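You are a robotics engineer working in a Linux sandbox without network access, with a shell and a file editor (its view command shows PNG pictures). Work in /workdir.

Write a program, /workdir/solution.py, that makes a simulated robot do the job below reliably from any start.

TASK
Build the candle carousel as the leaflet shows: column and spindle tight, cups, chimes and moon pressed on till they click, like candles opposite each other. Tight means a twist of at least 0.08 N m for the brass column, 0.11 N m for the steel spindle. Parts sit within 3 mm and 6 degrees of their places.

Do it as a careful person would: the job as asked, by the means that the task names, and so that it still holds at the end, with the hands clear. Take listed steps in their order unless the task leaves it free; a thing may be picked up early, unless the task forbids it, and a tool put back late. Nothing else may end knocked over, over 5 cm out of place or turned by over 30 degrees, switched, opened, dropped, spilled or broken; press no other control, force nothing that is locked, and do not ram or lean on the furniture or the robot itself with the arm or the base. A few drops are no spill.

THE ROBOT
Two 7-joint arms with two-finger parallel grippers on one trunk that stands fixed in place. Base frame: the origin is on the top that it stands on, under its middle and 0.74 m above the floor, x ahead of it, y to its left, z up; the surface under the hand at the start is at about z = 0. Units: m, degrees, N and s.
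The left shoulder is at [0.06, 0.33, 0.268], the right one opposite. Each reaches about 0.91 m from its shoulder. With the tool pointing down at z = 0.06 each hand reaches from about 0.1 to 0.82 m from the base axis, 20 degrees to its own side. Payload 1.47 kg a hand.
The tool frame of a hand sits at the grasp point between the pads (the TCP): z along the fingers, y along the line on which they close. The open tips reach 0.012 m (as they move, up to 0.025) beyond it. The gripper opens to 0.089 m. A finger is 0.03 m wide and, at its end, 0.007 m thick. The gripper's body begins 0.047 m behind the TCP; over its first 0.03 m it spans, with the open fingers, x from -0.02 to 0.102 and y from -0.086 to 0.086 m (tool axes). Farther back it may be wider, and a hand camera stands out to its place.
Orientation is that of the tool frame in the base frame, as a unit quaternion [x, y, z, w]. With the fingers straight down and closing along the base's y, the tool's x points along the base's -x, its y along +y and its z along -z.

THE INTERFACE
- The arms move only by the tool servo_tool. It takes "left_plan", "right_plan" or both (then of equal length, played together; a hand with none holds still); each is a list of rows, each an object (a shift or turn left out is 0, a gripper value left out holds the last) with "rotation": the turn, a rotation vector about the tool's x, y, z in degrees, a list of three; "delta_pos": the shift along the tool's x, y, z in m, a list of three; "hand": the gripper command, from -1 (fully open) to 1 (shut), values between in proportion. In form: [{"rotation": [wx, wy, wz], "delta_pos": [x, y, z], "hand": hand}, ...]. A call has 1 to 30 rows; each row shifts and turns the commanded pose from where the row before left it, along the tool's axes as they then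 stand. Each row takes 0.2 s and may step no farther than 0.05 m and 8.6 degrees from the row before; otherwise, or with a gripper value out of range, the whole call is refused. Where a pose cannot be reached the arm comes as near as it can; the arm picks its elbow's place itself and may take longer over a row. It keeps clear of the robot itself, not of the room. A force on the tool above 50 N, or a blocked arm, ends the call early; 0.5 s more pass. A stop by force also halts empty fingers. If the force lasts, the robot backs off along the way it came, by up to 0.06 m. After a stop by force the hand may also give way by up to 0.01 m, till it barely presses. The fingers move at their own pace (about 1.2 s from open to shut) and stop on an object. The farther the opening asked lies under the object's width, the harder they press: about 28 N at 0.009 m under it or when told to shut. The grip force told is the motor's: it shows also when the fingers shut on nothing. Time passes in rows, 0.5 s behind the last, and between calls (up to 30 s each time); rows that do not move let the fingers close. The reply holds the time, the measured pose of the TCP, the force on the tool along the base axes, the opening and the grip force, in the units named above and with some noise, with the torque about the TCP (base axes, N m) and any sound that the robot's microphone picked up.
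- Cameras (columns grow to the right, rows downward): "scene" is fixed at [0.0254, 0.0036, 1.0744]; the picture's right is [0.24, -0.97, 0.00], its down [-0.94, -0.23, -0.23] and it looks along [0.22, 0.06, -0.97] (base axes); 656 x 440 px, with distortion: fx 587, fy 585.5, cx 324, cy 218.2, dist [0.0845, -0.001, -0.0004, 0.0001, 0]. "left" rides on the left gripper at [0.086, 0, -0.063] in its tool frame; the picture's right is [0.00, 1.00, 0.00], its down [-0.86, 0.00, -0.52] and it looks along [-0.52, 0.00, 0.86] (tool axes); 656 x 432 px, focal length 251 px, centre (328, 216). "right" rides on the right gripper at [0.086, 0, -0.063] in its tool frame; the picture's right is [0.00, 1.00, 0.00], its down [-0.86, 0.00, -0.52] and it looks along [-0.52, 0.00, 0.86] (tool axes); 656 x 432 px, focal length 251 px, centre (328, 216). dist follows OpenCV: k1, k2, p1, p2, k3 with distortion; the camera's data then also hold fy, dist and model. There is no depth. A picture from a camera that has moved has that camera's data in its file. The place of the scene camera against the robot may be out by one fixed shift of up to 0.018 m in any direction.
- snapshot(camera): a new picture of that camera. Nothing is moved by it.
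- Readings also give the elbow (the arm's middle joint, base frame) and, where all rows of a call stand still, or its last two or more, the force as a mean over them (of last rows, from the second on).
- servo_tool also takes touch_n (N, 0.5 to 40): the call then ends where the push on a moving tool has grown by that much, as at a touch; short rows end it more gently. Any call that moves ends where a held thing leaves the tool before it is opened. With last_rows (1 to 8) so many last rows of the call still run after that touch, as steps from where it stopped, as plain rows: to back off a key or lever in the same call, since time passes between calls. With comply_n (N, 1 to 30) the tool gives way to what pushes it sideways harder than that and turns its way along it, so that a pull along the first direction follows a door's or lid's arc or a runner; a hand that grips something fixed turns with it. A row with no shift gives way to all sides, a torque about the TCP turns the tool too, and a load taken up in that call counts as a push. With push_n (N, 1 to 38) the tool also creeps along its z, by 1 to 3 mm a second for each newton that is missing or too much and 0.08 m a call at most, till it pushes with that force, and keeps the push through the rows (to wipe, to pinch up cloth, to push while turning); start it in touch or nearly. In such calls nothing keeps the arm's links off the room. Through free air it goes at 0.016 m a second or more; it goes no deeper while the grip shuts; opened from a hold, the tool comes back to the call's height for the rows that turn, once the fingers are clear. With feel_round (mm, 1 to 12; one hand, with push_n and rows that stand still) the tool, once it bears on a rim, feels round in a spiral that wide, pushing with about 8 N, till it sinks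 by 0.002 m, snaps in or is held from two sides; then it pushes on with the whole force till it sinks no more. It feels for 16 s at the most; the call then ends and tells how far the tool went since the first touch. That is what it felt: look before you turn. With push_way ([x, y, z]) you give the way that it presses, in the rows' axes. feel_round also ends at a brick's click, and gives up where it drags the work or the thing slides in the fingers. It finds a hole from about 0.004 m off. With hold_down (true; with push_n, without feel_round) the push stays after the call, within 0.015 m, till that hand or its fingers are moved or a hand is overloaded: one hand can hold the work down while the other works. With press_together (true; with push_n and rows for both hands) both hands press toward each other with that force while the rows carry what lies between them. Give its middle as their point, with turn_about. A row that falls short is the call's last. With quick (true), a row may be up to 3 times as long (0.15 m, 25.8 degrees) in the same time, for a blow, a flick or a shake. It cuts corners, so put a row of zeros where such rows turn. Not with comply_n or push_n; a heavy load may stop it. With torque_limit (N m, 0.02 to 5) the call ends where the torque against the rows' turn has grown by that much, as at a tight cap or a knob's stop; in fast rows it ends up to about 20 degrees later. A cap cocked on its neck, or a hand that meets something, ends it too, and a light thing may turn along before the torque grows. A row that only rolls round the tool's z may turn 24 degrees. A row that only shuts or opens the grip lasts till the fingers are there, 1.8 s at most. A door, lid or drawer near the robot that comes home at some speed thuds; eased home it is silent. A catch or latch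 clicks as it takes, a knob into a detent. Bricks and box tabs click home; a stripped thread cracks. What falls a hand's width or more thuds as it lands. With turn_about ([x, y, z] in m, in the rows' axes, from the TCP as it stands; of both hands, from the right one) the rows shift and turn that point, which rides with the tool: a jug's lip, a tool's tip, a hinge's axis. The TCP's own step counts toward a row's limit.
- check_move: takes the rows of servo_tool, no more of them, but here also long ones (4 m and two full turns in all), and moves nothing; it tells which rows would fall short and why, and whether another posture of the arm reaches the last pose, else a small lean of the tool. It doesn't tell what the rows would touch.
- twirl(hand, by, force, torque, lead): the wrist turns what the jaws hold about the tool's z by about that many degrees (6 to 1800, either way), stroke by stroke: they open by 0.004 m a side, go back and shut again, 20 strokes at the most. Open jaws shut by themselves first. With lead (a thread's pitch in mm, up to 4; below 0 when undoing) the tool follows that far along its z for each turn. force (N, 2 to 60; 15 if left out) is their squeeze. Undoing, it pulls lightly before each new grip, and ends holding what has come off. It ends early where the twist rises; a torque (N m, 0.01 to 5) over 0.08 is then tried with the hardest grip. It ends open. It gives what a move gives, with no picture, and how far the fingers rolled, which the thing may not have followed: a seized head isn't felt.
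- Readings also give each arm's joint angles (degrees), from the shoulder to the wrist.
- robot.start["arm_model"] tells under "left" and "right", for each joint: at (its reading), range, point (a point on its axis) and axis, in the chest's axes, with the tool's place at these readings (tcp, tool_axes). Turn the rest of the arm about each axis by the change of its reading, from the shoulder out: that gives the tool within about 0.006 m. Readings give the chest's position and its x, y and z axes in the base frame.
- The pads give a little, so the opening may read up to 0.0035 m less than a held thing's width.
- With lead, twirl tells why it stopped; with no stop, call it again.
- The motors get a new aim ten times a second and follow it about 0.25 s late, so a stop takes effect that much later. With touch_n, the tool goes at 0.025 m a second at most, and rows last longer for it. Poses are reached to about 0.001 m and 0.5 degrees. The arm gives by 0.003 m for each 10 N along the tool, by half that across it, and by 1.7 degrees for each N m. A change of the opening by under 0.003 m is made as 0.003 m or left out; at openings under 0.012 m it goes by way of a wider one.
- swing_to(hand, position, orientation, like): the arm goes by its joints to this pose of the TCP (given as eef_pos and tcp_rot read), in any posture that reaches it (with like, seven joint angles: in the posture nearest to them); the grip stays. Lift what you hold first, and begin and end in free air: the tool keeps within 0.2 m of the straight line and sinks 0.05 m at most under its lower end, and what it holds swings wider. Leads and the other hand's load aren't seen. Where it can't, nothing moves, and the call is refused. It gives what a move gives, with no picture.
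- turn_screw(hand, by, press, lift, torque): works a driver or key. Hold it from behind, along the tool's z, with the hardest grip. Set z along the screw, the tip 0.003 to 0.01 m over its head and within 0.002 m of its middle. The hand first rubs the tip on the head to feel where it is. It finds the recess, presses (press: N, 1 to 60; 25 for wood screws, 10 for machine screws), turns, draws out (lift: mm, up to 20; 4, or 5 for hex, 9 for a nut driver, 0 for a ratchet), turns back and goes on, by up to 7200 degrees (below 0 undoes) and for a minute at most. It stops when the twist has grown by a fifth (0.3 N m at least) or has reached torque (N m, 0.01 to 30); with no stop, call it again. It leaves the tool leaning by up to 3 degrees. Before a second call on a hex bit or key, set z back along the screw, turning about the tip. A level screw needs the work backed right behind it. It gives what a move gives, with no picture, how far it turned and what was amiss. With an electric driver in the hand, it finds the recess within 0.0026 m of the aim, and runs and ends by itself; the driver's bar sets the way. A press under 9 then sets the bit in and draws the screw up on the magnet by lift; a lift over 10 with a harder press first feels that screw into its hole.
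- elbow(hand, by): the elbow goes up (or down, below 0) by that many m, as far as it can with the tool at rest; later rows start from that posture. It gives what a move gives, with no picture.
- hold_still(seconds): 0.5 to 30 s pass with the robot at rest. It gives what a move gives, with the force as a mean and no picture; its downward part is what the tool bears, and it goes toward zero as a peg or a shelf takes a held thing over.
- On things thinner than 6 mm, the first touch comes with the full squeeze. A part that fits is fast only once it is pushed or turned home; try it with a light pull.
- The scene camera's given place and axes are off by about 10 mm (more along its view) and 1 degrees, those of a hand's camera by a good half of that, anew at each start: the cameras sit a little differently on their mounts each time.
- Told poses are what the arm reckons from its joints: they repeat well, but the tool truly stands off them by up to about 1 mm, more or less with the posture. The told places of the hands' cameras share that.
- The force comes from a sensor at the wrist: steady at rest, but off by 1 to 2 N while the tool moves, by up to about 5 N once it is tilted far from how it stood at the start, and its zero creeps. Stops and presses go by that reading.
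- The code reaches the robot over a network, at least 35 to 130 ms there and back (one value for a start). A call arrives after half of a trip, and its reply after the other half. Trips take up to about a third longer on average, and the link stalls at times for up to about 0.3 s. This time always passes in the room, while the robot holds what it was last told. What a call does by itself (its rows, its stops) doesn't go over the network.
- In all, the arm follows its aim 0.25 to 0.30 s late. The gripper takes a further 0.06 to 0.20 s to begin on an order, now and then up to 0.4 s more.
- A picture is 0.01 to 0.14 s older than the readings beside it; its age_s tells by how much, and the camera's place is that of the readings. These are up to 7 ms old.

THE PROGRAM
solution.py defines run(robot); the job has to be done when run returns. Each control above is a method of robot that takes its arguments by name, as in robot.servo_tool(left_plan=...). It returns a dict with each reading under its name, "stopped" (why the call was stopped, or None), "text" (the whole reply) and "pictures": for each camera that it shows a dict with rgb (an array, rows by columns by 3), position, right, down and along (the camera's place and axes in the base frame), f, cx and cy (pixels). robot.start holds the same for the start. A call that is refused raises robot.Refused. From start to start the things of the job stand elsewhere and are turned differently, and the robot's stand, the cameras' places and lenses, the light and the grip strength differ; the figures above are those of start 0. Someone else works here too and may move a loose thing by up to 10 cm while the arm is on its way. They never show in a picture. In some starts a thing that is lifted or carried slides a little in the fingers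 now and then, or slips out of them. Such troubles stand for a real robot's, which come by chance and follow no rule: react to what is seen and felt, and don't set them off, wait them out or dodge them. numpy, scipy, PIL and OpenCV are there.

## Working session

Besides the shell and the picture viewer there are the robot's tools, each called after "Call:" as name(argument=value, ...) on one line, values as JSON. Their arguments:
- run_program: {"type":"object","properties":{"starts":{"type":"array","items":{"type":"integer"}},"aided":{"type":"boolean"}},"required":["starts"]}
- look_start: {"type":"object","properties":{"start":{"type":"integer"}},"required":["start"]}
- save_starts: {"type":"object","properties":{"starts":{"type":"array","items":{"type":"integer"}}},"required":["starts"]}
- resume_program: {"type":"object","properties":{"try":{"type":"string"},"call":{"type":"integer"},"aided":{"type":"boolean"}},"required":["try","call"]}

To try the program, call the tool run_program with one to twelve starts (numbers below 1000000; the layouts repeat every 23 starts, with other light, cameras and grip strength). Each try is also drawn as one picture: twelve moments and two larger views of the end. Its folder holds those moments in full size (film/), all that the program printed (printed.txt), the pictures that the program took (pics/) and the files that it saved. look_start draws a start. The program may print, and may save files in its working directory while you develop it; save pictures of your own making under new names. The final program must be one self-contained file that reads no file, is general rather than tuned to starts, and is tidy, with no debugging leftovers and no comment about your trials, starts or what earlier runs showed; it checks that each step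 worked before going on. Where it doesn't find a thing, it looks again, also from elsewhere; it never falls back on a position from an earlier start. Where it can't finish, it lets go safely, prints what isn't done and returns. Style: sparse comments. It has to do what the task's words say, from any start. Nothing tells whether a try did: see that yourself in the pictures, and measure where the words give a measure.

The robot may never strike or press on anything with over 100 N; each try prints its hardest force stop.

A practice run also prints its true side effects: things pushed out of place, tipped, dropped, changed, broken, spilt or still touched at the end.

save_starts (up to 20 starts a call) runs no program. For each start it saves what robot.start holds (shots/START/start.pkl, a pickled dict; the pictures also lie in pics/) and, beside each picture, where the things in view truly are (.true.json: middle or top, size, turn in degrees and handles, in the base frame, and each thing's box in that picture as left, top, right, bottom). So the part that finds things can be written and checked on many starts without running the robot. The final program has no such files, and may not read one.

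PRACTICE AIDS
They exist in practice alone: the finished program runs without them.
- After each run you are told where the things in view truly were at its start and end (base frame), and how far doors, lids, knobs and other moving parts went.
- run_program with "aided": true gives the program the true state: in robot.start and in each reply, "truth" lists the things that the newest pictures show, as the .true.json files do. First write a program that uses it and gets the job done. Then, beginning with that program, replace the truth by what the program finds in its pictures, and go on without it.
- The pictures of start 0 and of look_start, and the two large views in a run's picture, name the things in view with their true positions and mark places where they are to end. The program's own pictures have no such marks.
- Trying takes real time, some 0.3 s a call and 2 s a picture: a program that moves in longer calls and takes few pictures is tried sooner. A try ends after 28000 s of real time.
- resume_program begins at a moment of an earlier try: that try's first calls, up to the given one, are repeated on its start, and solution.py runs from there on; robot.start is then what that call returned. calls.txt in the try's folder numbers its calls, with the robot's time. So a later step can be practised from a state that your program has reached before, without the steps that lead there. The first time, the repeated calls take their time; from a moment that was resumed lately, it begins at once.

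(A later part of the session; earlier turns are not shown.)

```bash
cd /workdir && cat dev/src/g_hand.py dev/src/k_plan.py
```

```text
# ---------------------------------------------------------------- the hands

CAMERA_TURN = Rotation.from_euler("zy", [90, -31.15], degrees=True).as_matrix()
CAMERA_PLACE = {"left": (0.0862, 0, -0.0639), "right": (0.0862, 0, -0.0617)}
WIDE = 0.0887


class Trouble(Exception):
    """A step that didn't work."""


class Hand:
    """T is the tool as the joints tell it, aim as it is commanded; sag leads from T to where it truly hangs."""

    def __init__(self, cell, name, model):
        self.cell, self.name, self.side = cell, name, 1 if name == "left" else -1
        self.arm = Arm(model, shift(*cell.robot.start["chest position"]))
        self.camera, self.mount = frame(CAMERA_TURN, CAMERA_PLACE[name]), Pose()
        self.held = self.grip = self.grasp = self.aim = None
        self.trail = []
        self.sag, self.zero, self.ceiling, self.backing = np.eye(4), np.zeros(3), 0.0, 0.0

    @property
    def other(self):
        return self.cell.hands[OTHER[self.name]]

    @property
    def tool(self):
        return self.T @ self.sag

    def read(self, reply):
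        def reading(what):
            return np.array(reply[f"{self.name}_{what}"])

        self.q, self.opening = reading("joint angles"), float(reading("opening"))
        self.T = frame(Rotation.from_quat(reading("tcp_rot")).as_matrix(), reading("eef_pos"))
        self.moment = reading("moment")
        self.force = np.array(reply.get(f"{self.name}_mean force", reading("contact_force")))
        if self.aim is None or apart(self.aim, self.T)[0] > 0.005 + 0.0004 * norm(self.force):
            self.aim = self.T
        if self.held:
            self.held.T = self.tool @ self.grip

    def gripper(self):
        return Body(gripper_shape(round(self.opening / MM)), self.tool)

    def load(self):
        return self.held and Body(self.held.shape, self.grip)

    def row_to(self, T):
        """One row, as finely as the arm takes it."""
        step = untwist(inv(self.aim) @ T)
        by, about = step[:3].round(4), np.degrees(step[3:]).round(1)
        self.aim = self.aim @ twist(np.r_[by, np.radians(about)])
        return {"delta_pos": by.tolist(), "rotation": about.tolist()}

    def servo(self, poses, rest=0, **options):
        """Commands the poses one after the other; tells whether a limit among the options ended that."""
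        poses = poses + [None] * rest
        for i in range(0, len(poses), 30):
            start = self.aim
            rows = [{} if T is None else self.row_to(T) for T in poses[i:i + 30]]
            end = self.aim
            stopped = self.cell.call("servo_tool", **{f"{self.name}_plan": rows}, **options)["stopped"]
            if stopped and "row's line" in stopped:
                run, gone = end[:3, 3] - start[:3, 3], self.T[:3, 3] - start[:3, 3]
                self.aim = between(start, end, gone @ run / (run @ run + 1e-12))
            elif stopped:
                self.aim = self.T
            if stopped and "asked" not in stopped:
                raise Trouble(f"the {self.name} hand was stopped: {stopped}")
            if stopped:
                return True
        return False

    def line(self, target, step=0.04, **options):
        return self.servo(steps(self.aim, target @ inv(self.sag), step, 8), **options)

    def move(self, by, **options):
        return self.line(moved(self.aim @ self.sag, by), **options)

    def roll(self, degrees, lead=0.0, **options):
        turns = np.linspace(0, degrees, int(abs(degrees) / 23.8) + 2)[1:]
        return self.servo([self.aim @ turn(EZ, a) @ shift(0, 0, lead * a / 360) for a in turns], **options)

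    def free_roll(self, way):
        """How far the tool can roll in one of the two ways."""
        rising = way * self.arm.axes[6] @ self.arm.tool[:3, 2] > 0
        room = (self.arm.high[6] - self.q[6] if rising else self.q[6] - self.arm.low[6]) - 25
        space = Space(self, skip=[p for p in self.cell.parts if norm(p.T[:2, 3] - self.T[:2, 3]) < 0.01])
        blocked = [a - 15 for a in np.arange(15, room + 15, 15) if space.tool(self.T @ turn(EZ, way * a), self.opening) < 0]
        return way * max(0, min([room, *blocked]))

    def jaws(self, opening):
        if abs(opening - self.opening) > 0.002 or not opening:
            command = float(np.clip(1 - 2 * opening / WIDE, -1, 1))
            self.cell.call("servo_tool", **{f"{self.name}_plan": [{"hand": command}]})

    def close_on(self, part, grasp):
        self.jaws(0)
        if not -0.003 < self.opening - grasp.width < 0.002:
            width = self.opening
            self.jaws(max(grasp.wide, width + 0.008))
            raise Trouble(f"the fingers closed to {width / MM:.0f} mm, not on the {part.kind}")
        grip = inv(self.tool) @ part.T
        self.grip = shift(y=-apply(grip, grasp.centre)[1]) @ grip
        self.held, self.grasp, part.shape = part, grasp, shape_of(part.kind)

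    def let_go(self):
        part, self.held = self.held, None
        self.jaws(self.grasp.loose)
        return part

    def shove(self, goal, most):
        """Presses down in small steps, giving way sideways, until it clicks, is past the goal or has that force."""
        for _ in range(24):
            force, miss = self.force - self.zero, goal[:3, 3] - self.tool[:3, 3]
            if self.cell.clicked or force[2] > most or miss[2] > (0.005 if most > 20 else -0.0004):
                break
            aside = 0.14 * MM * force + 0.5 * (miss - miss.clip(-0.5 * MM, 0.5 * MM))
            self.move((*aside[:2], -0.0018 if most > 20 else -0.0012), rest=2)
        self.line(moved(self.tool, 0.0003 * EZ), step=0.005, rest=2)

    def swing(self, q):
        self.aim, self.sag = self.arm.pose(q)[0], np.eye(4)
        try:
            reply = self.cell.call("swing_to", hand=self.name, position=self.aim[:3, 3].tolist(), like=q.tolist(),
                                   orientation=Rotation.from_matrix(self.aim[:3, :3]).as_quat().tolist())
        except self.cell.robot.Refused:
            self.aim = self.T
            return False
        if reply["stopped"]:
            self.aim = self.T
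            raise Trouble(f"the {self.name} hand was stopped: {reply['stopped']}")
        return True

    def glide(self, goal):
        """Joint-wise straight to the goal, in as many swings as keep the tool near its chords."""
        path = self.arm.pose(np.linspace(self.q, goal, 13))[:, :3, 3]
        bulge = norm(np.cross(path - path[0], unit(path[-1] - path[0] + 1e-6))).max()
        sag = min(path[0, 2], path[-1, 2]) - path[:, 2].min()
        if bulge < 0.16 and sag < 0.035 and self.swing(goal):
            return np.abs(goal - self.q).max() < 20
        middle = (self.q + goal) / 2
        return np.abs(goal - self.q).max() > 12 and self.glide(middle) and self.glide(goal)

    def withdraw(self):
        """Backs out of where the fingers are and rises to the height from which the hand came down."""
        backing, self.backing = self.backing, 0.0
        if backing:
            self.move(-backing * self.T[:3, 2], step=0.015)
        if self.ceiling > self.T[2, 3] + 0.003:
            self.move((self.ceiling - self.T[2, 3]) * EZ, step=0.025 if self.held else 0.035)
        self.ceiling = 0.0

    def travel(self, way, effort=300):
        """Goes to the top of the way, above all loose things; tells whether it got there."""
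        self.withdraw()
        space = Space(self, extra=[slab((-300, 900), (-900, 900), (0, self.cell.level() / MM - 12))])
        for goals in (way.postures[:3], way.postures[3:6], way.postures[:3]):
            route = len(goals) and space.route(goals, self.opening, self.load(), effort)
            if route:
                self.trail = [self.q, *route]
                if all(self.glide(q) for q in route):
                    self.ceiling = way.high[2, 3]
                    return True
        return False

    def follow(self, way):
        if not (way and self.travel(way)):
            raise Trouble(f"the {self.name} hand found no free way")

    def park(self, busy=None):
        """Goes aside; farther if the other hand is to be busy at a point on this side."""
        self.withdraw()
        spots = [(0.3, 0.32, 0.3), (0.2, 0.68, 0.3), (0.52, 0.36, 0.42), (0.2, 0.36, 0.6)]
        if busy is not None and busy[1] * self.side > 0.1:
            spots = [spots[2], spots[3]] if busy[0] < 0.3 else [spots[1], spots[3]]
        places = [moved(pointing(-yaw * self.side, 60 * (z > 0.5)), (x, y * self.side, z))
                  for x, y, z in spots for yaw in (30, -30, 90)]
        if any(apart(T, self.T)[0] < 0.01 for T in places):
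            return
        space = Space(self)
        ways = filter(None, (space.way([T], self.opening, self.load()) for T in places))
        if not any(self.travel(way) for way in itertools.islice(ways, 4)):
            raise Trouble(f"the {self.name} hand found no way aside")

    def facing(self, point, distance, attitude):
        """The tool's pose in which the camera sees the point clear of the fingers."""
        camera = attitude @ self.camera
        return moved(attitude, point - distance * camera[:3, :3] @ unit((0, -0.24, 1)) - camera[:3, 3])

    def snap(self):
        view = View(self.cell.call("snapshot", camera=self.name)["pictures"][self.name], self.mount)
        self.sag = inv(self.T) @ view.told @ inv(self.camera)
        place = shift(0, self.opening / 2, tip_of(self.opening))
        view.fingers = [Body(shape_of("finger"), self.tool @ turn(EZ, a) @ place) for a in (0, 180)]
        view.gripper = Body(gripper_shape(round(self.opening / MM), camera=False), self.tool)
        view.screens = [self.other.gripper()]
        view.screens += [Body(Balls(h.arm.balls(h.q)[0], BALL_RADIUS)) for h in (self, self.other)]
        if self.held:
            self.held.T = self.tool @ self.grip
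        return view

    def calibrate(self, view):
        """Finds where the camera sits on the hand from the dark outline of the fingers."""
        lines = []
        for finger in view.fingers:
            index, trust = view.contour(finger, most=140)
            lines.append(view.lines(finger, index[(trust == 1) & (finger.shape.at[index, 2] > -0.025)]))
        local, _, normal = map(np.vstack, zip(*lines))
        guesses = np.array(list(itertools.product(np.arange(-0.022, 0.023, 0.002), repeat=3)))
        uv, light = view.pixels(local - guesses[:, None]), np.log(view.rgb.mean(2) + 8)
        contrast = np.clip(view.sample(uv + 4 * normal, light) - view.sample(uv - 4 * normal, light), 0, 0.7)
        self.mount.T = self.mount.T @ shift(*guesses[contrast.mean(1).argmax()])
        fit([(view, finger) for finger in view.fingers], {self.mount: doubt(6, 0.7)}, reaches=(6, 4, 3, 2, 1.5))


# ---------------------------------------------------------------- choosing grasps, seats and viewpoints

PARKED = np.array([-4.0, -49, 4, 144, 3, 85, 148])


def picks(hand, part, grasps, usable):
    """The usable grasps that the hand can take on the part as it lies: cost, grasp, way and length of the run-in."""
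    cell, space, options = hand.cell, Space(hand, skip=[part]), []
    resting = moved(part.T, np.clip(-hovering(part.shape, part.T[None], cell.floor)[0], 0, 0.002) * EZ)
    for grasp in grasps:
        tool = resting @ grasp.T
        if tool[2, 2] < -0.35 and (spare := space.tool(tool, grasp.width)) > 0:
            if (spare := min(spare, space.tool(tool, grasp.wide))) > 0:
                cost = grasp.cost + 2 * (1 + tool[2, 2]) + cramped(spare) / 2 + cell.luck()
                options.append((cost + abs(wrapped(yaw_of(tool @ inv(hand.T)))) / 360, grasp, tool))
    for cost, grasp, tool in (option for option in ranked(options) if usable(option[1])):
        hang = apply(tool, gripper_shape(round(grasp.width / MM)).corners)[:, 2].min() - part.skin()[:, 2].min()
        for run in (0.03, 0.1):
            start = tool @ shift(0, 0, -run)
            if space.sweep([tool, start], grasp.wide) > 0:
                poses = [start, tool, moved(tool, 0.06 * EZ)]
                if way := space.way(poses, grasp.wide, above=cell.level() + max(0, hang), margin=0.001):
                    yield cost + way.cost, grasp, way, run
                    break


def drags(hand, part):
    """Where the shut fingertips can bear on the part to draw it into the open: cost, pose, shift and way."""
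    cell, space, skin, shut = hand.cell, Space(hand, skip=[part]), part.skin(), gripper_shape(0)
    shifts = circle(0.05, 0, n=16)
    shifts = [by for by in shifts if min(space.around(part.shape, moved(part.T, s * by + 0.004 * EZ), 0) for s in (0.2, 0.6, 1)) > 0]
    options = []
    for point, yaw, lean, aside in itertools.product(part.skin(60), range(0, 360, 15), (0, 20, 35, 45), (-0.005, 0.005)):
        attitude = pointing(yaw, lean)
        tool = moved(attitude, point - apply(attitude, (0.015 if lean else 2.4 * aside, aside, tip_of(0))))
        if shut.depth(apply(inv(tool), skin)).min() > -MM and (spare := space.tool(tool, 0)) > 0:
            options.append((100 * (point[2] - skin[:, 2].min()) + lean / 40 + cramped(spare) + cell.luck(), tool))
    shifts.sort(key=lambda by: -cell.openness(skin + by, part).mean())
    for cost, tool in ranked(options):
        for by in shifts[:4]:
            end = moved(tool, by)
            if space.sweep([tool, end, moved(end, 0.08 * EZ)], 0) > 0 and (way := space.way([tool, end], 0, margin=-MM)):
                yield cost + way.cost, tool, by, way
                break


def seatings(hand, part, grasp, grip, other_q=None):
    """The seats on which the hand can set the part in this grip: cost, host, seat and way."""
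    cell, joint = hand.cell, JOINTS[part.kind]
    space, others, options = Space(hand, [part], (), other_q), cell.solids(part), []
    weights = sum(vane.seat[:2, 0] for vane in cell.fitted("vane"))
    for (host, spot), yaw in itertools.product(cell.seats(part.kind), range(0, 360, joint.yaw)):
        seat = spot @ turn(EZ, yaw)
        tool = host.T @ seat @ inv(grip)
        spare = space.tool(tool, grasp.loose)
        if spare > -0.001 and (spare := min(spare, space.tool(tool, grasp.width))) > -0.001:
            eye = apply(tool, hand.camera[:3, 3]) + 0.02 * EZ
            mouth = apply(host.T @ seat, circle(0.007, joint.clear * MM + 0.003, n=8))
            cost = cramped(spare) + 2 * hidden(eye, mouth, [o for o in others if o is not host]).mean()
            cost += abs(wrapped(yaw_of(tool @ inv(hand.T)))) / 720
            options.append((cost + (norm(weights + seat[:2, 0]) if part.kind == "vane" else 0), host, seat, tool))
    for cost, host, seat, tool in ranked(options):
        hover = moved(tool, (joint.clear + 6) * MM * EZ)
        if way := space.way([hover, tool], grasp.loose, Body(shape_of(part.kind), grip), cell.top() + 0.008, -0.001):
            yield cost + way.cost, host, seat, way


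def fitting_costs(hand, part):
    """A function that gives the cost of fitting the part from a hold, with the other hand parked; inf if it can't be."""
    costs = {}

    def cost(hold):
        if hold.family not in costs:
            costs[hold.family] = (cheapest(seatings(hand, part, hold, inv(hold.T), PARKED), 2) or [np.inf])[0]
        return costs[hold.family]

    return cost


def takeovers(kind, grasp, grip, fitting):
    """The holds that this grip leaves free for the other hand, with their costs."""
    shut, wide = (Body(gripper_shape(round(opening / MM)), inv(grip)) for opening in (grasp.width, grasp.wide))
    for hold in holds_of(kind):
        spare = np.inf if fitting(hold) < np.inf else 0
        for back, fingers in ((0, shut), (0, wide), (0.02, shut), (0.05, shut)):
            if spare > 0.0025:
                spare = min(spare, clearance(Body(gripper_shape(round(hold.wide / MM)), hold.T @ shift(0, 0, -back)), fingers))
        if spare > 0.0025:
            yield hold.cost + cramped(spare) + fitting(hold), hold


def meetings(giver, part, grasp, grip, fitting):
    """Where the other hand can take the part over in a hold: cost, hold, the giver's pose and its way."""
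    taker, load, space = giver.other, Body(shape_of(part.kind), grip), Space(giver, skip=[part])
    for cost, hold in ranked(takeovers(part.kind, grasp, grip, fitting))[:4]:
        mine, theirs = inv(grip)[:3, 2], hold.T[:3, 2]
        across = unit(theirs - mine) * giver.side
        up = unit(np.cross(across, np.cross(-mine - theirs + 1e-3 * hold.T[:3, 0], across)))
        level = frame(np.array([np.cross(across, up), across, up]))
        places = [(z / 0.1 + abs(y - 0.17 * giver.side) / 0.3 + (abs(yaw) + abs(pitch) + abs(roll)) / 70,
                   moved(turn(EZ, yaw) @ turn(EY, pitch) @ turn(EX, roll) @ level @ shift(*-hold.centre), (x, y, z)))
                  for x in (0.3, 0.38) for y in (-0.2, 0, 0.2) for z in (0.14, 0.19, 0.26, 0.34)
                  for yaw in (0, -35, 35) for pitch in (0, -35, 35) for roll in (0, -20, 20)]
        tries = 0
        for extra, T in ranked(places):
            tool, start = T @ inv(grip), T @ hold.T @ shift(0, 0, -0.05)
            if tries > 25 or min(space.tool(tool, grasp.wide, load), space.tool(start, hold.wide)) < 0.015:
                continue
            tries += 1
            way = space.way([tool, tool @ shift(0, 0, -0.05)], grasp.wide, load)
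            if way and apart(way.high, tool)[0] < 0.03:
                posture = giver.arm.follow(way.postures[:1], [way.high, tool])[0, -1]
                theirs = Space(taker, [part], (), posture, grasp.width).way([start, T @ hold.T], hold.wide, margin=0.001)
                if theirs:
                    yield cost + extra + way.cost + theirs.cost, hold, tool, way._replace(postures=way.postures[:1])
                    tries += 8


def viewpoints(hand, points, distance, heading, leans, unlike, subjects):
    """Poses from which the hand's camera sees the points, from another side than the eyes in unlike; with their ways."""
    space, middle, options = Space(hand), points.mean(0), []
    others = [*hand.cell.solids(*subjects), *hand.cell.room[1:], hand.other.gripper(),
              Body(Balls(hand.other.arm.balls(hand.other.q)[0], BALL_RADIUS))]
    for yaw, (number, lean) in itertools.product(range(0, 360, 20), enumerate(leans)):
        eye = apply(hand.facing(middle, distance, pointing(heading + yaw, lean)), hand.camera[:3, 3])
        cost = 5 * hidden(eye, points, others).mean() + abs(wrapped(yaw)) / 120 + 0.25 * number
        cost += sum(max(0, 55 - angle(eye - middle, other - middle)) / 12 for other in unlike)
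        options += [(cost + 3 * (far - 1), hand.facing(middle, distance * far, pointing(heading + yaw, lean)))
                    for far in (1, 1.2, 1.5)]
    for cost, T in ranked(options):
        if space.tool(T, hand.opening) > 0.018 and (way := space.way([T], hand.opening, margin=0.014)) and way.cost < 3.5:
            yield T, way
```

```bash
cd /workdir && cat dev/src/e_fit.py dev/src/h_find.py; cat dev/ex/dbg.py dev/ev.py
```

```text
# ---------------------------------------------------------------- pictures and edge fitting

def adjoint(T):
    R = T[:3, :3]
    return np.block([[R, cross_matrix(T[:3, 3]) @ R], [np.zeros((3, 3)), R]])


def spread(mm, degrees):
    return np.r_[np.broadcast_to(mm, 3) * MM, np.radians(np.broadcast_to(degrees, 3))]


def doubt(mm, degrees, pivot=np.eye(4)):
    """How firmly a pose is known, from its spread along and about the axes of a pivot that is fixed to it."""
    scaled = adjoint(inv(pivot)) / spread(mm, degrees)[:, None]
    return scaled.T @ scaled


class Pose:
    def __init__(self, T=np.eye(4)):
        self.T = T


class Body(Pose):
    def __init__(self, shape, T=np.eye(4)):
        super().__init__(T)
        self.shape = shape

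    def middle(self):
        return apply(self.T, self.shape.middle)

    def skin(self, most=9999):
        return apply(self.T, self.shape.skin[::1 + len(self.shape.skin) // most])


def hidden(eye, points, others):
    """Which of the points the others hide from the eye."""
    rays, reach, hid = unit(points - eye), norm(points - eye), np.zeros(len(points), bool)
    for other in others:
        to_middle = other.middle() - eye
        near = ~hid & (norm(to_middle - (rays @ to_middle)[:, None] * rays) < other.shape.radius)
        near &= reach > norm(to_middle) - other.shape.radius
        if near.any():
            back = inv(other.T)
            hid[near] = other.shape.crossing(apply(back, eye), apply(back, points[near])) < 0.995
    return hid


class View:
    """One picture; mount corrects the told place of the camera on its hand, error that of the hand."""

    def __init__(self, picture, mount):
        self.rgb = cv2.GaussianBlur(picture["rgb"].astype(np.float32), (0, 0), 0.6)
        axes = np.c_[picture["right"], picture["down"], picture["along"]]
        self.told = frame(Rotation.from_matrix(axes).as_matrix(), picture["position"])
        self.f, self.centre = picture["f"], np.array([picture["cx"], picture["cy"]]) - 0.5
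        self.size = np.array(self.rgb.shape[1::-1])
        self.mount, self.error = mount, Pose()
        self.gripper, self.fingers, self.screens, self.masks = None, [], [], {}

    def camera(self, riding=False):
        return self.told @ self.mount.T if riding else self.told @ self.mount.T @ self.error.T

    def eye(self):
        return self.camera()[:3, 3]

    def pixels(self, local):
        return local[..., :2] / np.maximum(local[..., 2:], 1e-3) * self.f + self.centre

    def project(self, points):
        return self.pixels(apply(inv(self.camera()), points))

    def within(self, uv, margin=3):
        return ((uv > margin) & (uv < self.size - 1 - margin)).all(-1)

    def ground(self, uv, z):
        """Where the pixels' rays meet the level z."""
        C = self.camera()
        rays = np.c_[(np.atleast_2d(uv) - self.centre) / self.f, np.ones(np.size(uv) // 2)] @ C[:3, :3].T
        return C[:3, 3] + rays * (z - C[2, 3]) / np.minimum(rays[:, 2:], -1e-3)

    def sample(self, uv, image=None):
        uv = uv.astype(np.float32)
        return cv2.remap(self.rgb if image is None else image, uv[..., 0], uv[..., 1], cv2.INTER_LINEAR,
                         borderMode=cv2.BORDER_REPLICATE)

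    def covered(self, others):
        """Pixels in which the robot or the others hide the table."""
        key = tuple(others)
        if key not in self.masks:
            uv = np.stack(np.meshgrid(*(np.arange(4, n, 8) for n in self.size)), -1)
            hid = hidden(self.eye(), self.ground(uv.reshape(-1, 2), 0.002), [self.gripper, *self.screens, *others])
            self.masks[key] = cv2.dilate(hid.reshape(uv.shape[:2]).astype(np.uint8), np.ones((3, 3), np.uint8))
        return cv2.resize(self.masks[key] * np.uint8(255), tuple(self.size)) > 200

    def contour(self, body, others=(), most=260):
        T = inv(self.camera()) @ body.T
        if T[2, 3] + body.shape.radius < 0.02:
            return np.zeros(0, int), np.zeros(0)
        index, trust = body.shape.contour(inv(T)[:3, 3], most)
        local = apply(T, body.shape.at[index])
        seen = self.within(self.pixels(local)) & (local[:, 2] > 0.02)
        index, trust = index[seen], trust[seen]
        others = [o for o in (*self.fingers, *self.screens, *others) if o is not body]
        seen = ~hidden(self.eye(), apply(body.T, body.shape.at[index]), others)
        return index[seen], trust[seen]

    def lines(self, body, index):
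        """The samples in the camera's frame, their pixels and the outward normals there."""
        T = inv(self.camera(body in self.fingers)) @ body.T
        local = apply(T, body.shape.at[index])
        uv = self.pixels(local)
        run = unit(self.pixels(local + 1e-4 * body.shape.tangent[index] @ T[:3, :3].T) - uv)
        out = self.pixels(local + 1e-4 * body.shape.out[index] @ T[:3, :3].T) - uv
        normal = run[:, ::-1] * (1, -1)
        return local, uv, normal * np.where((normal * out).sum(1, keepdims=True) < 0, -1, 1)

    def edges(self, uv, normal, reach, tone):
        """Offset and strength (0 to 1) of the likeliest edge across each sample."""
        steps = np.arange(-np.ceil(reach) - 1.5, np.ceil(reach) + 1.6, 0.5)
        line = uv[:, None] + steps[:, None] * normal[:, None]
        side = normal[:, None, ::-1] * (1, -1)
        colour = (self.sample(line) + self.sample(line + side) + self.sample(line - side)) / 3
        change = colour[:, 2:] - colour[:, :-2]
        slope, level = norm(change), colour[:, 1:-1] + 25
        relative = change / level
        contrast = np.sqrt(relative.mean(2) ** 2 + 9 * relative.var(2))
        contrast[change.sum(2) * tone[:, None] > 0] = 0
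        before, here, after = slope[:, :-2], slope[:, 1:-1], slope[:, 2:]
        offset = steps[2:-2] + 0.25 * np.clip((before - after) / np.minimum(before - 2 * here + after, -1e-6), -1, 1)
        strength = contrast[:, 1:-1] ** 2 / (contrast[:, 1:-1] ** 2 + 0.05 ** 2) * ((here >= before) & (here > after))
        merit = strength * (1 + 0.15 * np.log(contrast[:, 1:-1] + 1e-3)) * np.exp(-0.7 * (offset / reach) ** 2)
        best = np.arange(len(uv)), merit.argmax(1)
        return offset[best], strength[best]


def fit(sights, doubts, others=(), reaches=(6, 4, 3, 2, 1.5, 1.5), most=260):
    """Moves the poses that are in doubt until the bodies' edges lie on those in the views; sights are (view, body)."""
    free, first = list(doubts), [pose.T for pose in doubts]
    bodies = list(dict.fromkeys([*others, *(b for v, b in sights if b not in v.fingers)]))
    for reach in reaches:
        matches = []
        for view, body in sights:
            index, trust = view.contour(body, bodies, most)
            if len(index) > 5:
                _, uv, normal = view.lines(body, index)
                offset, strength = view.edges(uv, normal, reach, body.shape.tones(index, trust))
                weight = strength * trust * min(1, 60 / len(index))
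                matches.append((view, body, index, uv + offset[:, None] * normal, normal, weight, trust > 0.5))
        for _ in range(2):
            H = block_diag(*doubts.values())
            g = H @ np.concatenate([untwist(inv(pose.T) @ T) for pose, T in zip(free, first)])
            for view, body, index, found, normal, weight, outer in matches:
                riding = body in view.fingers
                T = inv(view.camera(riding)) @ body.T
                local = apply(T, body.shape.at[index])
                miss = ((found - view.pixels(local)) * normal).sum(1)
                a = view.f / local[:, 2:] * np.c_[normal, -(normal * local[:, :2]).sum(1) / local[:, 2]]
                J, links = np.c_[a, np.cross(local, a)], np.zeros((6, len(g)))
                for pose, link in ((body, adjoint(T)), (view.mount, -np.eye(6)), (view.error, -np.eye(6) * (not riding))):
                    if pose in free:
                        links[:, 6 * free.index(pose):6 * free.index(pose) + 6] = link
                w = weight / (0.35 * reach) ** 2 / (1 + (miss / (0.45 * reach)) ** 2)
                # An outline may look a little wider or narrower than it is, which tells nothing of its distance.
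                swell, blur = w * outer, 0.35 + 0.15 * MM * view.f / local[:, 2].mean()
                weighted = links.T @ (J.T * w - np.outer(swell @ J, swell) / (swell.sum() + blur ** -2))
                H += weighted @ J @ links
                g += weighted @ miss
            for pose, step in zip(free, np.linalg.solve(H, g).reshape(-1, 6)):
                pose.T = pose.T @ twist(step)


def agreement(view, body, others=(), tolerance=0.8):
    """How much of the body's outline lies on edges in the view (0 to 1), and how long it is in samples."""
    index, trust = view.contour(body, others)
    index, trust = index[trust > 0.5], trust[trust > 0.5]
    if len(index) < 6:
        return 0.0, 0
    _, uv, normal = view.lines(body, index)
    offset, strength = view.edges(uv, normal, 2 * tolerance, body.shape.tones(index, trust))
    rare = np.exp(8 * (normal @ normal.T - 1)).sum(1) ** -0.7
    return float(np.average(strength * np.exp(-0.5 * (offset / tolerance) ** 2), weights=rare)), len(index)


def rating(views, body, others=(), tolerance=0.8):
    """How well the body's outline lies on edges in the views (0 to 1), and how many full views that rests on."""
    found = np.array([agreement(view, body, others, tolerance) for view in views]).reshape(-1, 2)
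    reach = np.array([norm(view.eye() - body.middle()) for view in views])
    weight = np.minimum(1, found[:, 1] / 50) * np.minimum(1, 0.3 / reach) ** 2
    return found[:, 0] @ weight / (weight.sum() + 1e-9), weight.sum()


# ---------------------------------------------------------------- finding things

# Weights on log red, green and blue by which each material stands out from wood.
TINTS = {"brass": (-2.8, 5.6, -2.8), "copper": (3.3, -4.3, 1), "purple": (2, -4, 2), "black": (-2, -1, 2),
         "pale": (-5.5, -2.2, 5.5), "dull": (0, 0, -3.5), "pine": (-4, 6, 0), "paper": (-2.5, 0.5, 2.5)}


class Search:
    """Looks for things of one material in several views."""

    def __init__(self, views, material, screens=()):
        self.views, self.rng, self.images = views, np.random.default_rng(0), []
        weights = np.float32([TINTS[material], TINTS["pale"], (1, 1, 1)])
        for view in views:
            image = cv2.transform(np.log(cv2.GaussianBlur(view.rgb, (0, 0), 0.5) + 8), weights)
            image[view.covered(screens)] = np.nan
            self.images.append(image)

    def near(self, point, most=5):
        """The same search in the closest views that show the point."""
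        ball = point + 0.015 * SIGHTS[None, ::20]
        shown = [i for i in range(len(self.views)) if np.isfinite(self.tint(i, ball)).mean() > 0.4]
        shown = sorted(shown, key=lambda i: norm(self.views[i].eye() - point))[:most]
        search = copy.copy(self)
        search.views, search.images = [self.views[i] for i in shown], [self.images[i] for i in shown]
        return search

    def sample(self, i, local):
        uv = self.views[i].pixels(local).astype(np.float32)
        return cv2.remap(self.images[i], uv[..., 0], uv[..., 1], cv2.INTER_LINEAR, borderValue=(np.nan,) * 3)

    def tint(self, i, points):
        return self.sample(i, apply(inv(self.views[i].camera()), points))[..., 0]

    def score(self, shape, poses, width):
        """How well the shape's outline parts the material from its surroundings in each of the poses."""
        points, normals, lengths = shape.silhouettes
        pairs = np.concatenate([points - width * normals, points + width * normals], 1).astype(np.float32)
        total = np.zeros(len(poses))
        for i, view in enumerate(self.views):
            T = (inv(view.camera()) @ poses).astype(np.float32)
            middle = T[:, :3, :3] @ shape.middle + T[:, :3, 3]
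            sight = ((-middle[:, None] @ T[:, :3, :3])[:, 0] @ SIGHTS.T).argmax(1)
            seen = self.sample(i, pairs[sight] @ T[:, :3, :3].transpose(0, 2, 1) + T[:, None, :3, 3])
            step = np.subtract(*np.split(seen, 2, 1))
            contrast = np.clip(step[..., 0], -0.3, 1)
            if shape.radius < 0.06:
                # Metal also shows glints and dark reflections.
                other = np.minimum(1, np.maximum(step[..., 1], np.abs(step[..., 2])))
                contrast += np.maximum(0, np.where(contrast > -0.3, 0.7 * other - contrast, 0))
            total += np.nan_to_num(contrast - 0.3).mean(1) * lengths[sight] * np.minimum(1, 0.3 / norm(middle))
        return total

    def climb(self, shape, poses, sigma, width, lines, rounds=7):
        """The best of the poses that are unlike each other, each improved by random steps of sigma that shrink."""
        poses, kept = poses[np.argsort(-self.score(shape, poses, width))[:40 * lines]], []
        size = min(shape.radius, 0.06)
        marks = np.c_[poses[:, :3, :3] @ shape.middle + poses[:, :3, 3], size * poses[:, :3, 2],
                      size * poses[:, :3, 0] * shape.turned]
        for i in range(len(poses)):
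            if len(kept) < lines and (not kept or norm(marks[kept] - marks[i]).min() > 0.4 * size):
                kept.append(i)
        poses = poses[kept]
        for scale in np.geomspace(1, 0.25, rounds):
            step = self.rng.normal(size=(len(poses), 36, 6)) * sigma * scale * self.rng.random((len(poses), 36, 1))
            step[:, 0] = 0
            tries = jogged(np.repeat(poses, 36, 0), shape.middle, step.reshape(-1, 6))
            scores = self.score(shape, tries, width * scale ** 0.7).reshape(-1, 36)
            poses, best = tries[36 * np.arange(len(poses)) + scores.argmax(1)], scores.max(1)
        return poses[np.argsort(-best)], np.sort(best)[::-1]

    def standing(self, shape, xs, ys, yaws=(0,)):
        """Likely poses of a large thing that stands on the table."""
        grid = np.array(list(itertools.product(np.arange(*xs, 0.014), np.arange(*ys, 0.014), yaws)))
        poses = np.tile(np.eye(4), (len(grid), 1, 1))
        poses[:, :3, :3], poses[:, :2, 3] = Rotation.from_euler("z", grid[:, 2:], degrees=True).as_matrix(), grid[:, :2]
        return self.climb(shape, poses, spread((10, 10, 0), (0, 0, 3)), 0.012, lines=6)[0]

    def seeds(self, floor, xs, ys):
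        """Places in the area where the views agree that the material shows, the clearest first."""
        grid = np.stack(np.meshgrid(np.arange(*xs, 0.005), np.arange(*ys, 0.005), [0.0]), -1)[:, :, 0]
        grid[..., 2] = floor(grid)
        heights = np.array([0.005, 0.014, 0.03, 0.055])
        points = np.vstack([grid + height * EZ for height in heights]).astype(np.float32)
        total, count = np.zeros(points.shape[:2]), np.zeros(points.shape[:2])
        for view, image in zip(self.views, self.images):
            tint = image[..., 0]
            if np.isnan(tint[::8, ::8]).all():
                continue
            usual = np.nanmedian(tint[::8, ::8])
            small = np.clip(np.nan_to_num(tint[2::4, 2::4] - usual) * 30 + 128, 0, 255).astype(np.uint8)
            usual = usual + (cv2.resize(cv2.medianBlur(small, 25).astype(np.float32), tint.shape[::-1]) - 128) / 30
            local = apply(inv(view.camera()), points)
            uv = view.pixels(local).astype(np.float32)
            shown = cv2.remap(np.clip(tint - usual, 0.1, 0.8), uv[..., 0], uv[..., 1], cv2.INTER_LINEAR, borderValue=np.nan)
            weight = ~np.isnan(shown) * np.minimum(1, 0.35 / norm(local)) ** 2
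            total += np.nan_to_num(np.log(10 * shown)) * weight
            count += weight
        levels = np.array([cv2.GaussianBlur(level ** 3, (0, 0), 1.0) for level in np.split(total / (count + 0.7), 4)])
        clear = levels.max(0)
        peaks = (clear == cv2.dilate(clear, np.ones((7, 7), np.uint8))) & (clear > 0.25)
        return (grid[peaks] + heights[levels.argmax(0)[peaks], None] * EZ)[np.argsort(-clear[peaks])]

    def lying(self, kind, seed, floor):
        """Likely shapes and poses of a part at the seed: upright, in a hole, in its other rests, and leaning."""
        whole, level, found = shape_of(kind), KINDS[kind][2], []
        downs, share = whole.rests
        ways = [(whole, True, 0, 1), (whole, False, 0, 2), (whole, False, 0.4, 1)]
        if level and floor(seed) > 0.016:
            ways.append((shape_of(kind, level), True, 0, 1))
        for shape, upright, scatter, keep in ways:
            n = (600 if shape.turned else 200) // (1 + upright)
            down = unit(downs[self.rng.choice(len(downs), n, p=share) * (not upright)] + scatter * self.rng.normal(size=(n, 3)))
            tilts = Rotation.from_rotvec(unit(np.cross(down, -EZ) + (1e-9, 0, 0)) * np.radians(angle(down, -EZ))[:, None])
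            poses = np.tile(np.eye(4), (n, 1, 1))
            poses[:, :3, :3] = (Rotation.from_euler("z", self.rng.uniform(0, 7, (n, 1))) * tilts).as_matrix()
            inner = (shape.middle + shape.skin[self.rng.integers(len(shape.skin), size=n)]) / 2
            poses[:, :3, 3] = seed + 0.004 * self.rng.normal(size=(n, 3)) - (poses[:, :3, :3] @ inner[:, :, None])[..., 0]
            poses[:, 2, 3] -= hovering(shape, poses, floor)
            sigma = spread((6, 6, 5), 20) if scatter else spread((6, 6, 0), (0, 0, 20) if upright else (6, 6, 20))
            poses, scores = self.climb(shape, poses, sigma, 0.004, 3 * keep)
            found += [(score, shape, T) for score, T in zip(scores[:keep], poses)]
        return [(shape, T) for score, shape, T in found if score > max(0, 0.65 * max(f[0] for f in found))]

    def spun(self, shape, T):
        """Likely poses that come of T by a good turn about one of the shape's own axes."""
        axes = T[:3, :3].T[self.rng.integers(3 if shape.turned else 2, size=400)]
        step = np.c_[0.003 * self.rng.normal(size=(400, 3)), axes * self.rng.uniform(0.5, 5.8, (400, 1))]
        poses = jogged(np.tile(T, (400, 1, 1)), shape.skin.mean(0), step)
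        return self.climb(shape, poses, spread(4, 20), 0.003, 8)[0][:3]

    def parted(self, body, others):
        """The share of the body's outline along which the material ends."""
        shares = []
        for i, view in enumerate(self.views):
            index, trust = view.contour(body, others, 140)
            if (trust == 1).sum() > 5:
                local, _, normal = view.lines(body, index[trust == 1])
                across = np.c_[normal, np.zeros(len(normal))] * 0.002
                inside, outside = self.sample(i, np.stack([local - across, local + across]))[..., 0]
                shares += list(np.clip((inside - outside) / 0.4, 0, 1)[np.isfinite(inside - outside)])
        return np.sum(shares) / (len(shares) + 10)


def jogged(poses, pivot, steps):
    """Each pose shifted, and turned about its point pivot, along the base's axes."""
    out = poses.copy()
    out[:, :3, :3] = Rotation.from_rotvec(steps[:, 3:]).as_matrix() @ poses[:, :3, :3]
    out[:, :3, 3] += steps[:, :3] + (poses[:, :3, :3] - out[:, :3, :3]) @ pivot
    return out


def hovering(shape, poses, floor):
    """How high the shape is above what lies under it."""
    corners = shape.skin[::1 + len(shape.skin) // 80] @ poses[:, :3, :3].transpose(0, 2, 1) + poses[:, None, :3, 3]
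    return (corners[..., 2] - floor(corners)).min(1)
np.set_printoptions(precision=1,suppress=True,linewidth=200)
os.makedirs('raw',exist_ok=True); os.makedirs('ev',exist_ok=True)
_LOG=open('log.txt','w',buffering=1); _R=None
def log(*a): print('#%d t%.0f'%(_R.n,_R.t),*a,file=_LOG)
_print=print
def print(*a,**k):
    _print(*a,**k)
    if not k: log('PRINT',*a)
class Rec:
    def __init__(s,robot): s.r=robot; s.Refused=robot.Refused; s.start=robot.start; s.n=0; s.t=robot.start.get('time',0); s.last=robot.start; s.truth=robot.start.get('truth'); s.seen=set()
    def __getattr__(s,name):
        def f(**k):
            if time.time()-_T0>CAP: raise TimeoutError('cap')
            try: r=getattr(s.r,name)(**k)
            except s.r.Refused as e:
                log('REFUSED',name,k.get('hand'),str(e)[:70],np.round(k.get('like',0)),'from',np.round(s.last.get(k.get('hand','')+'_joint angles',0))); raise
            s.n+=1; s.t=r.get('time',s.t)
            if name not in s.seen: s.seen.add(name); log('keys',name,list(r.keys()))
            if name=='snapshot':
                s.truth=r.get('truth'); s.file=os.path.abspath('raw/%04d.png'%s.n); cv2.imwrite(s.file,r['pictures'][k['camera']]['rgb'][:,:,::-1],[cv2.IMWRITE_PNG_COMPRESSION,1]); log('  . snap',k['camera'])
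            else:
                s.last=r; h=k.get('hand') or ('left' if 'left_plan' in k else 'right')
                extra=[l for l in r['text'].split('\n') if l and not l.startswith(('left_','right_','time','chest')) and 'joints allow' not in l]
                e=' | '.join(extra).replace('the force on the tool changed by as much as was asked','TOUCH').replace("the commanded pose now lies on the row's line, as far along as the tool got",'').replace('the commanded pose is now the measured one','=')
                q=np.array(r[h+'_joint angles'])
                log('  .',name[:5],h[0],np.array(r[h+'_eef_pos'])*1000,'F',np.array(r.get(h+'_mean force',r[h+'_contact_force'])),'Mz %.2f'%r[h+'_moment'][2],'o %.1f'%(r[h+'_opening']*1000),
                    ('q %s off %.0f'%(q.round().astype(int),np.abs(q-k['like']).max()) if 'like' in k else ''),*(['!!',e[:300]] if e else []))
            return r
        return f
NAMES={'bar':'bell bar','hub':'hub','base':'base'}
def true_of(part):
    ts=[t for t in (_R.truth or []) if (part.kind.split()[0] in t['name'])]
    if not ts: return ''
    t=min(ts,key=lambda t:norm(np.array(t['centre'])-part.middle())); return 'TRUE d%s y%s t%s'%((part.middle()-t['centre'])*1000,t['yaw'],t['tilt'])
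_vi=View.__init__
def _init(s,p,m): _vi(s,p,m); _FILES[id(s.rgb)]=_R.file
View.__init__=_init
def traced(cls,name,after=None,keep=False):
    f=getattr(cls,name)
    def g(s,*a,**k):
        if keep: dump((s,a,k),'ev/%04d_%s.pkl'%(_R.n,name))
        brief=[getattr(x,'name',None) or getattr(x,'kind',None) or (x if isinstance(x,str) else '') for x in (s,*a)]
        log('>',name,*filter(None,brief)); c=time.process_time()
        try: r=f(s,*a,**k)
        except Trouble as e: log('< %s TROUBLE'%name,e); raise
        c=time.process_time()-c
        if after: log('<',name,after(r,s,*a,**k),'cpu %.1f'%c if c>1 else '')
        return r
    setattr(cls,name,g)
def _parts(s): return ''.join('\n      %s %s m%.2f %s'%(p.kind,pr(p.T),p.merit,true_of(p)) for p in s.parts)
traced(Cell,'survey',lambda r,s:'wall %.3f missing %s'%(s.wall.T[1,3],s.missing())+_parts(s))
traced(Cell,'search',lambda r,s,*a:s.missing())
traced(Scene,'identify',lambda r,s,v:'%d views, missing %s'%(len(v),s.missing()),True)
traced(Scene,'locate_fixtures',lambda r,s,v:r,True)
traced(Cell,'inspect',lambda r,s,p:'%d views m%.2f'%(len(r[1]),p.merit)+(' -> %s m%.2f moved %s %s'%(pr(r[0].T),r[0].merit,dv(p.T,r[0].T),true_of(r[0])) if r[0] else ' GONE'))
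traced(Cell,'fetch',lambda r,s,k:r and r.name,True)
traced(Cell,'pick',lambda r,s,h,p,v,g,*a:'grasp %s w%.1f fam %s lean %.0f'%(g.centre*1000,g.width*1000,g.family,tilt_of(h.T@inv(DOWN))),True)
for _n in ('hand_over','set_down','drag','bring','place','recheck','find_carousel','recover','screw','approach'): traced(Cell,_n,None,_n in('place','hand_over'))
traced(Cell,'check_carousel',lambda r,s,v:'%s %s %.2f/%.2f'%(r,pr(s.base.T),*rating(v,s.base,s.solids())),True)
traced(Cell,'measure',lambda r,s,h,v,host=None,e=():'%.2f slid %s'%(r,dv(inv(h.grasp.T),h.grip))+(' host %s %.2f'%(pr(host.T),rating([*v,*e],host,s.solids())[0]) if host else ''),True)
traced(Cell,'follow_slide',lambda r,s,h,v:'%.2f slid %s'%(r,dv(inv(h.grasp.T),h.grip)),True)
traced(Cell,'bites',lambda r,s,*a:r)
traced(Cell,'insert',lambda r,s,h,host,seat,o:'%s left %s'%(r,(h.tool[:3,3]-(host.T@seat@inv(h.grip))[:3,3])*1000),True)
traced(Cell,'sits',lambda r,s,p,v:'%s %s %.2f %s'%(r,pr(p.T),rating(v,p,s.solids())[0],true_of(p)),True)
_travel=Hand.travel
def _tr(s,way,*a):
    c=time.process_time(); r=_travel(s,way,*a)
    if not r or time.process_time()-c>3: log('travel',s.name,r,'cpu %.1f'%(time.process_time()-c))
    return r
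Hand.travel=_tr
_run=run
RESUME=STOP=None; CAP=4000; _T0=time.time(); MOST=99
def run(robot):
    global _R
    _R=Rec(robot); t=time.time(); cells=[]; init=Cell.__init__
    def made(s,r):
        if RESUME:
            c,a,k=load(RESUME,_R); s.__dict__.update(c.__dict__)
            for h in s.hands.values(): h.cell=s; h.aim=None
            s.call('hold_still',seconds=0.5); Cell.survey=lambda s:None
        else: init(s,r)
        if STOP:
            old=Cell.fetch; Cell.fetch=lambda s,kind:old(s,kind) if kind!=STOP else 1/0
        rec=Cell.recover; n=[0]
        def counted(s):
            n[0]+=1
            if n[0]>MOST: raise TimeoutError('troubles')
            rec(s)
        Cell.recover=counted
        cells.append(s)
    Cell.__init__=made
    try: _run(_R)
    except Exception as e: print('ERR',repr(e),[(f.name,f.lineno) for f in traceback.extract_tb(e.__traceback__) if f.name not in 'fg'][-6:])
    print('end: unfitted',len(cells[0].unfitted()),'calls',_R.n,'t %.0f wall %.0f cpu %.0f'%(_R.t,time.time()-t,time.process_time()))
exec(open('/workdir/dev/lib.py').read())
exec(open('/workdir/dev/ex/pk.py').read())
def out(ims,cols=4): sheet(ims,'/workdir/dev/v/a.png',cols=cols)
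```

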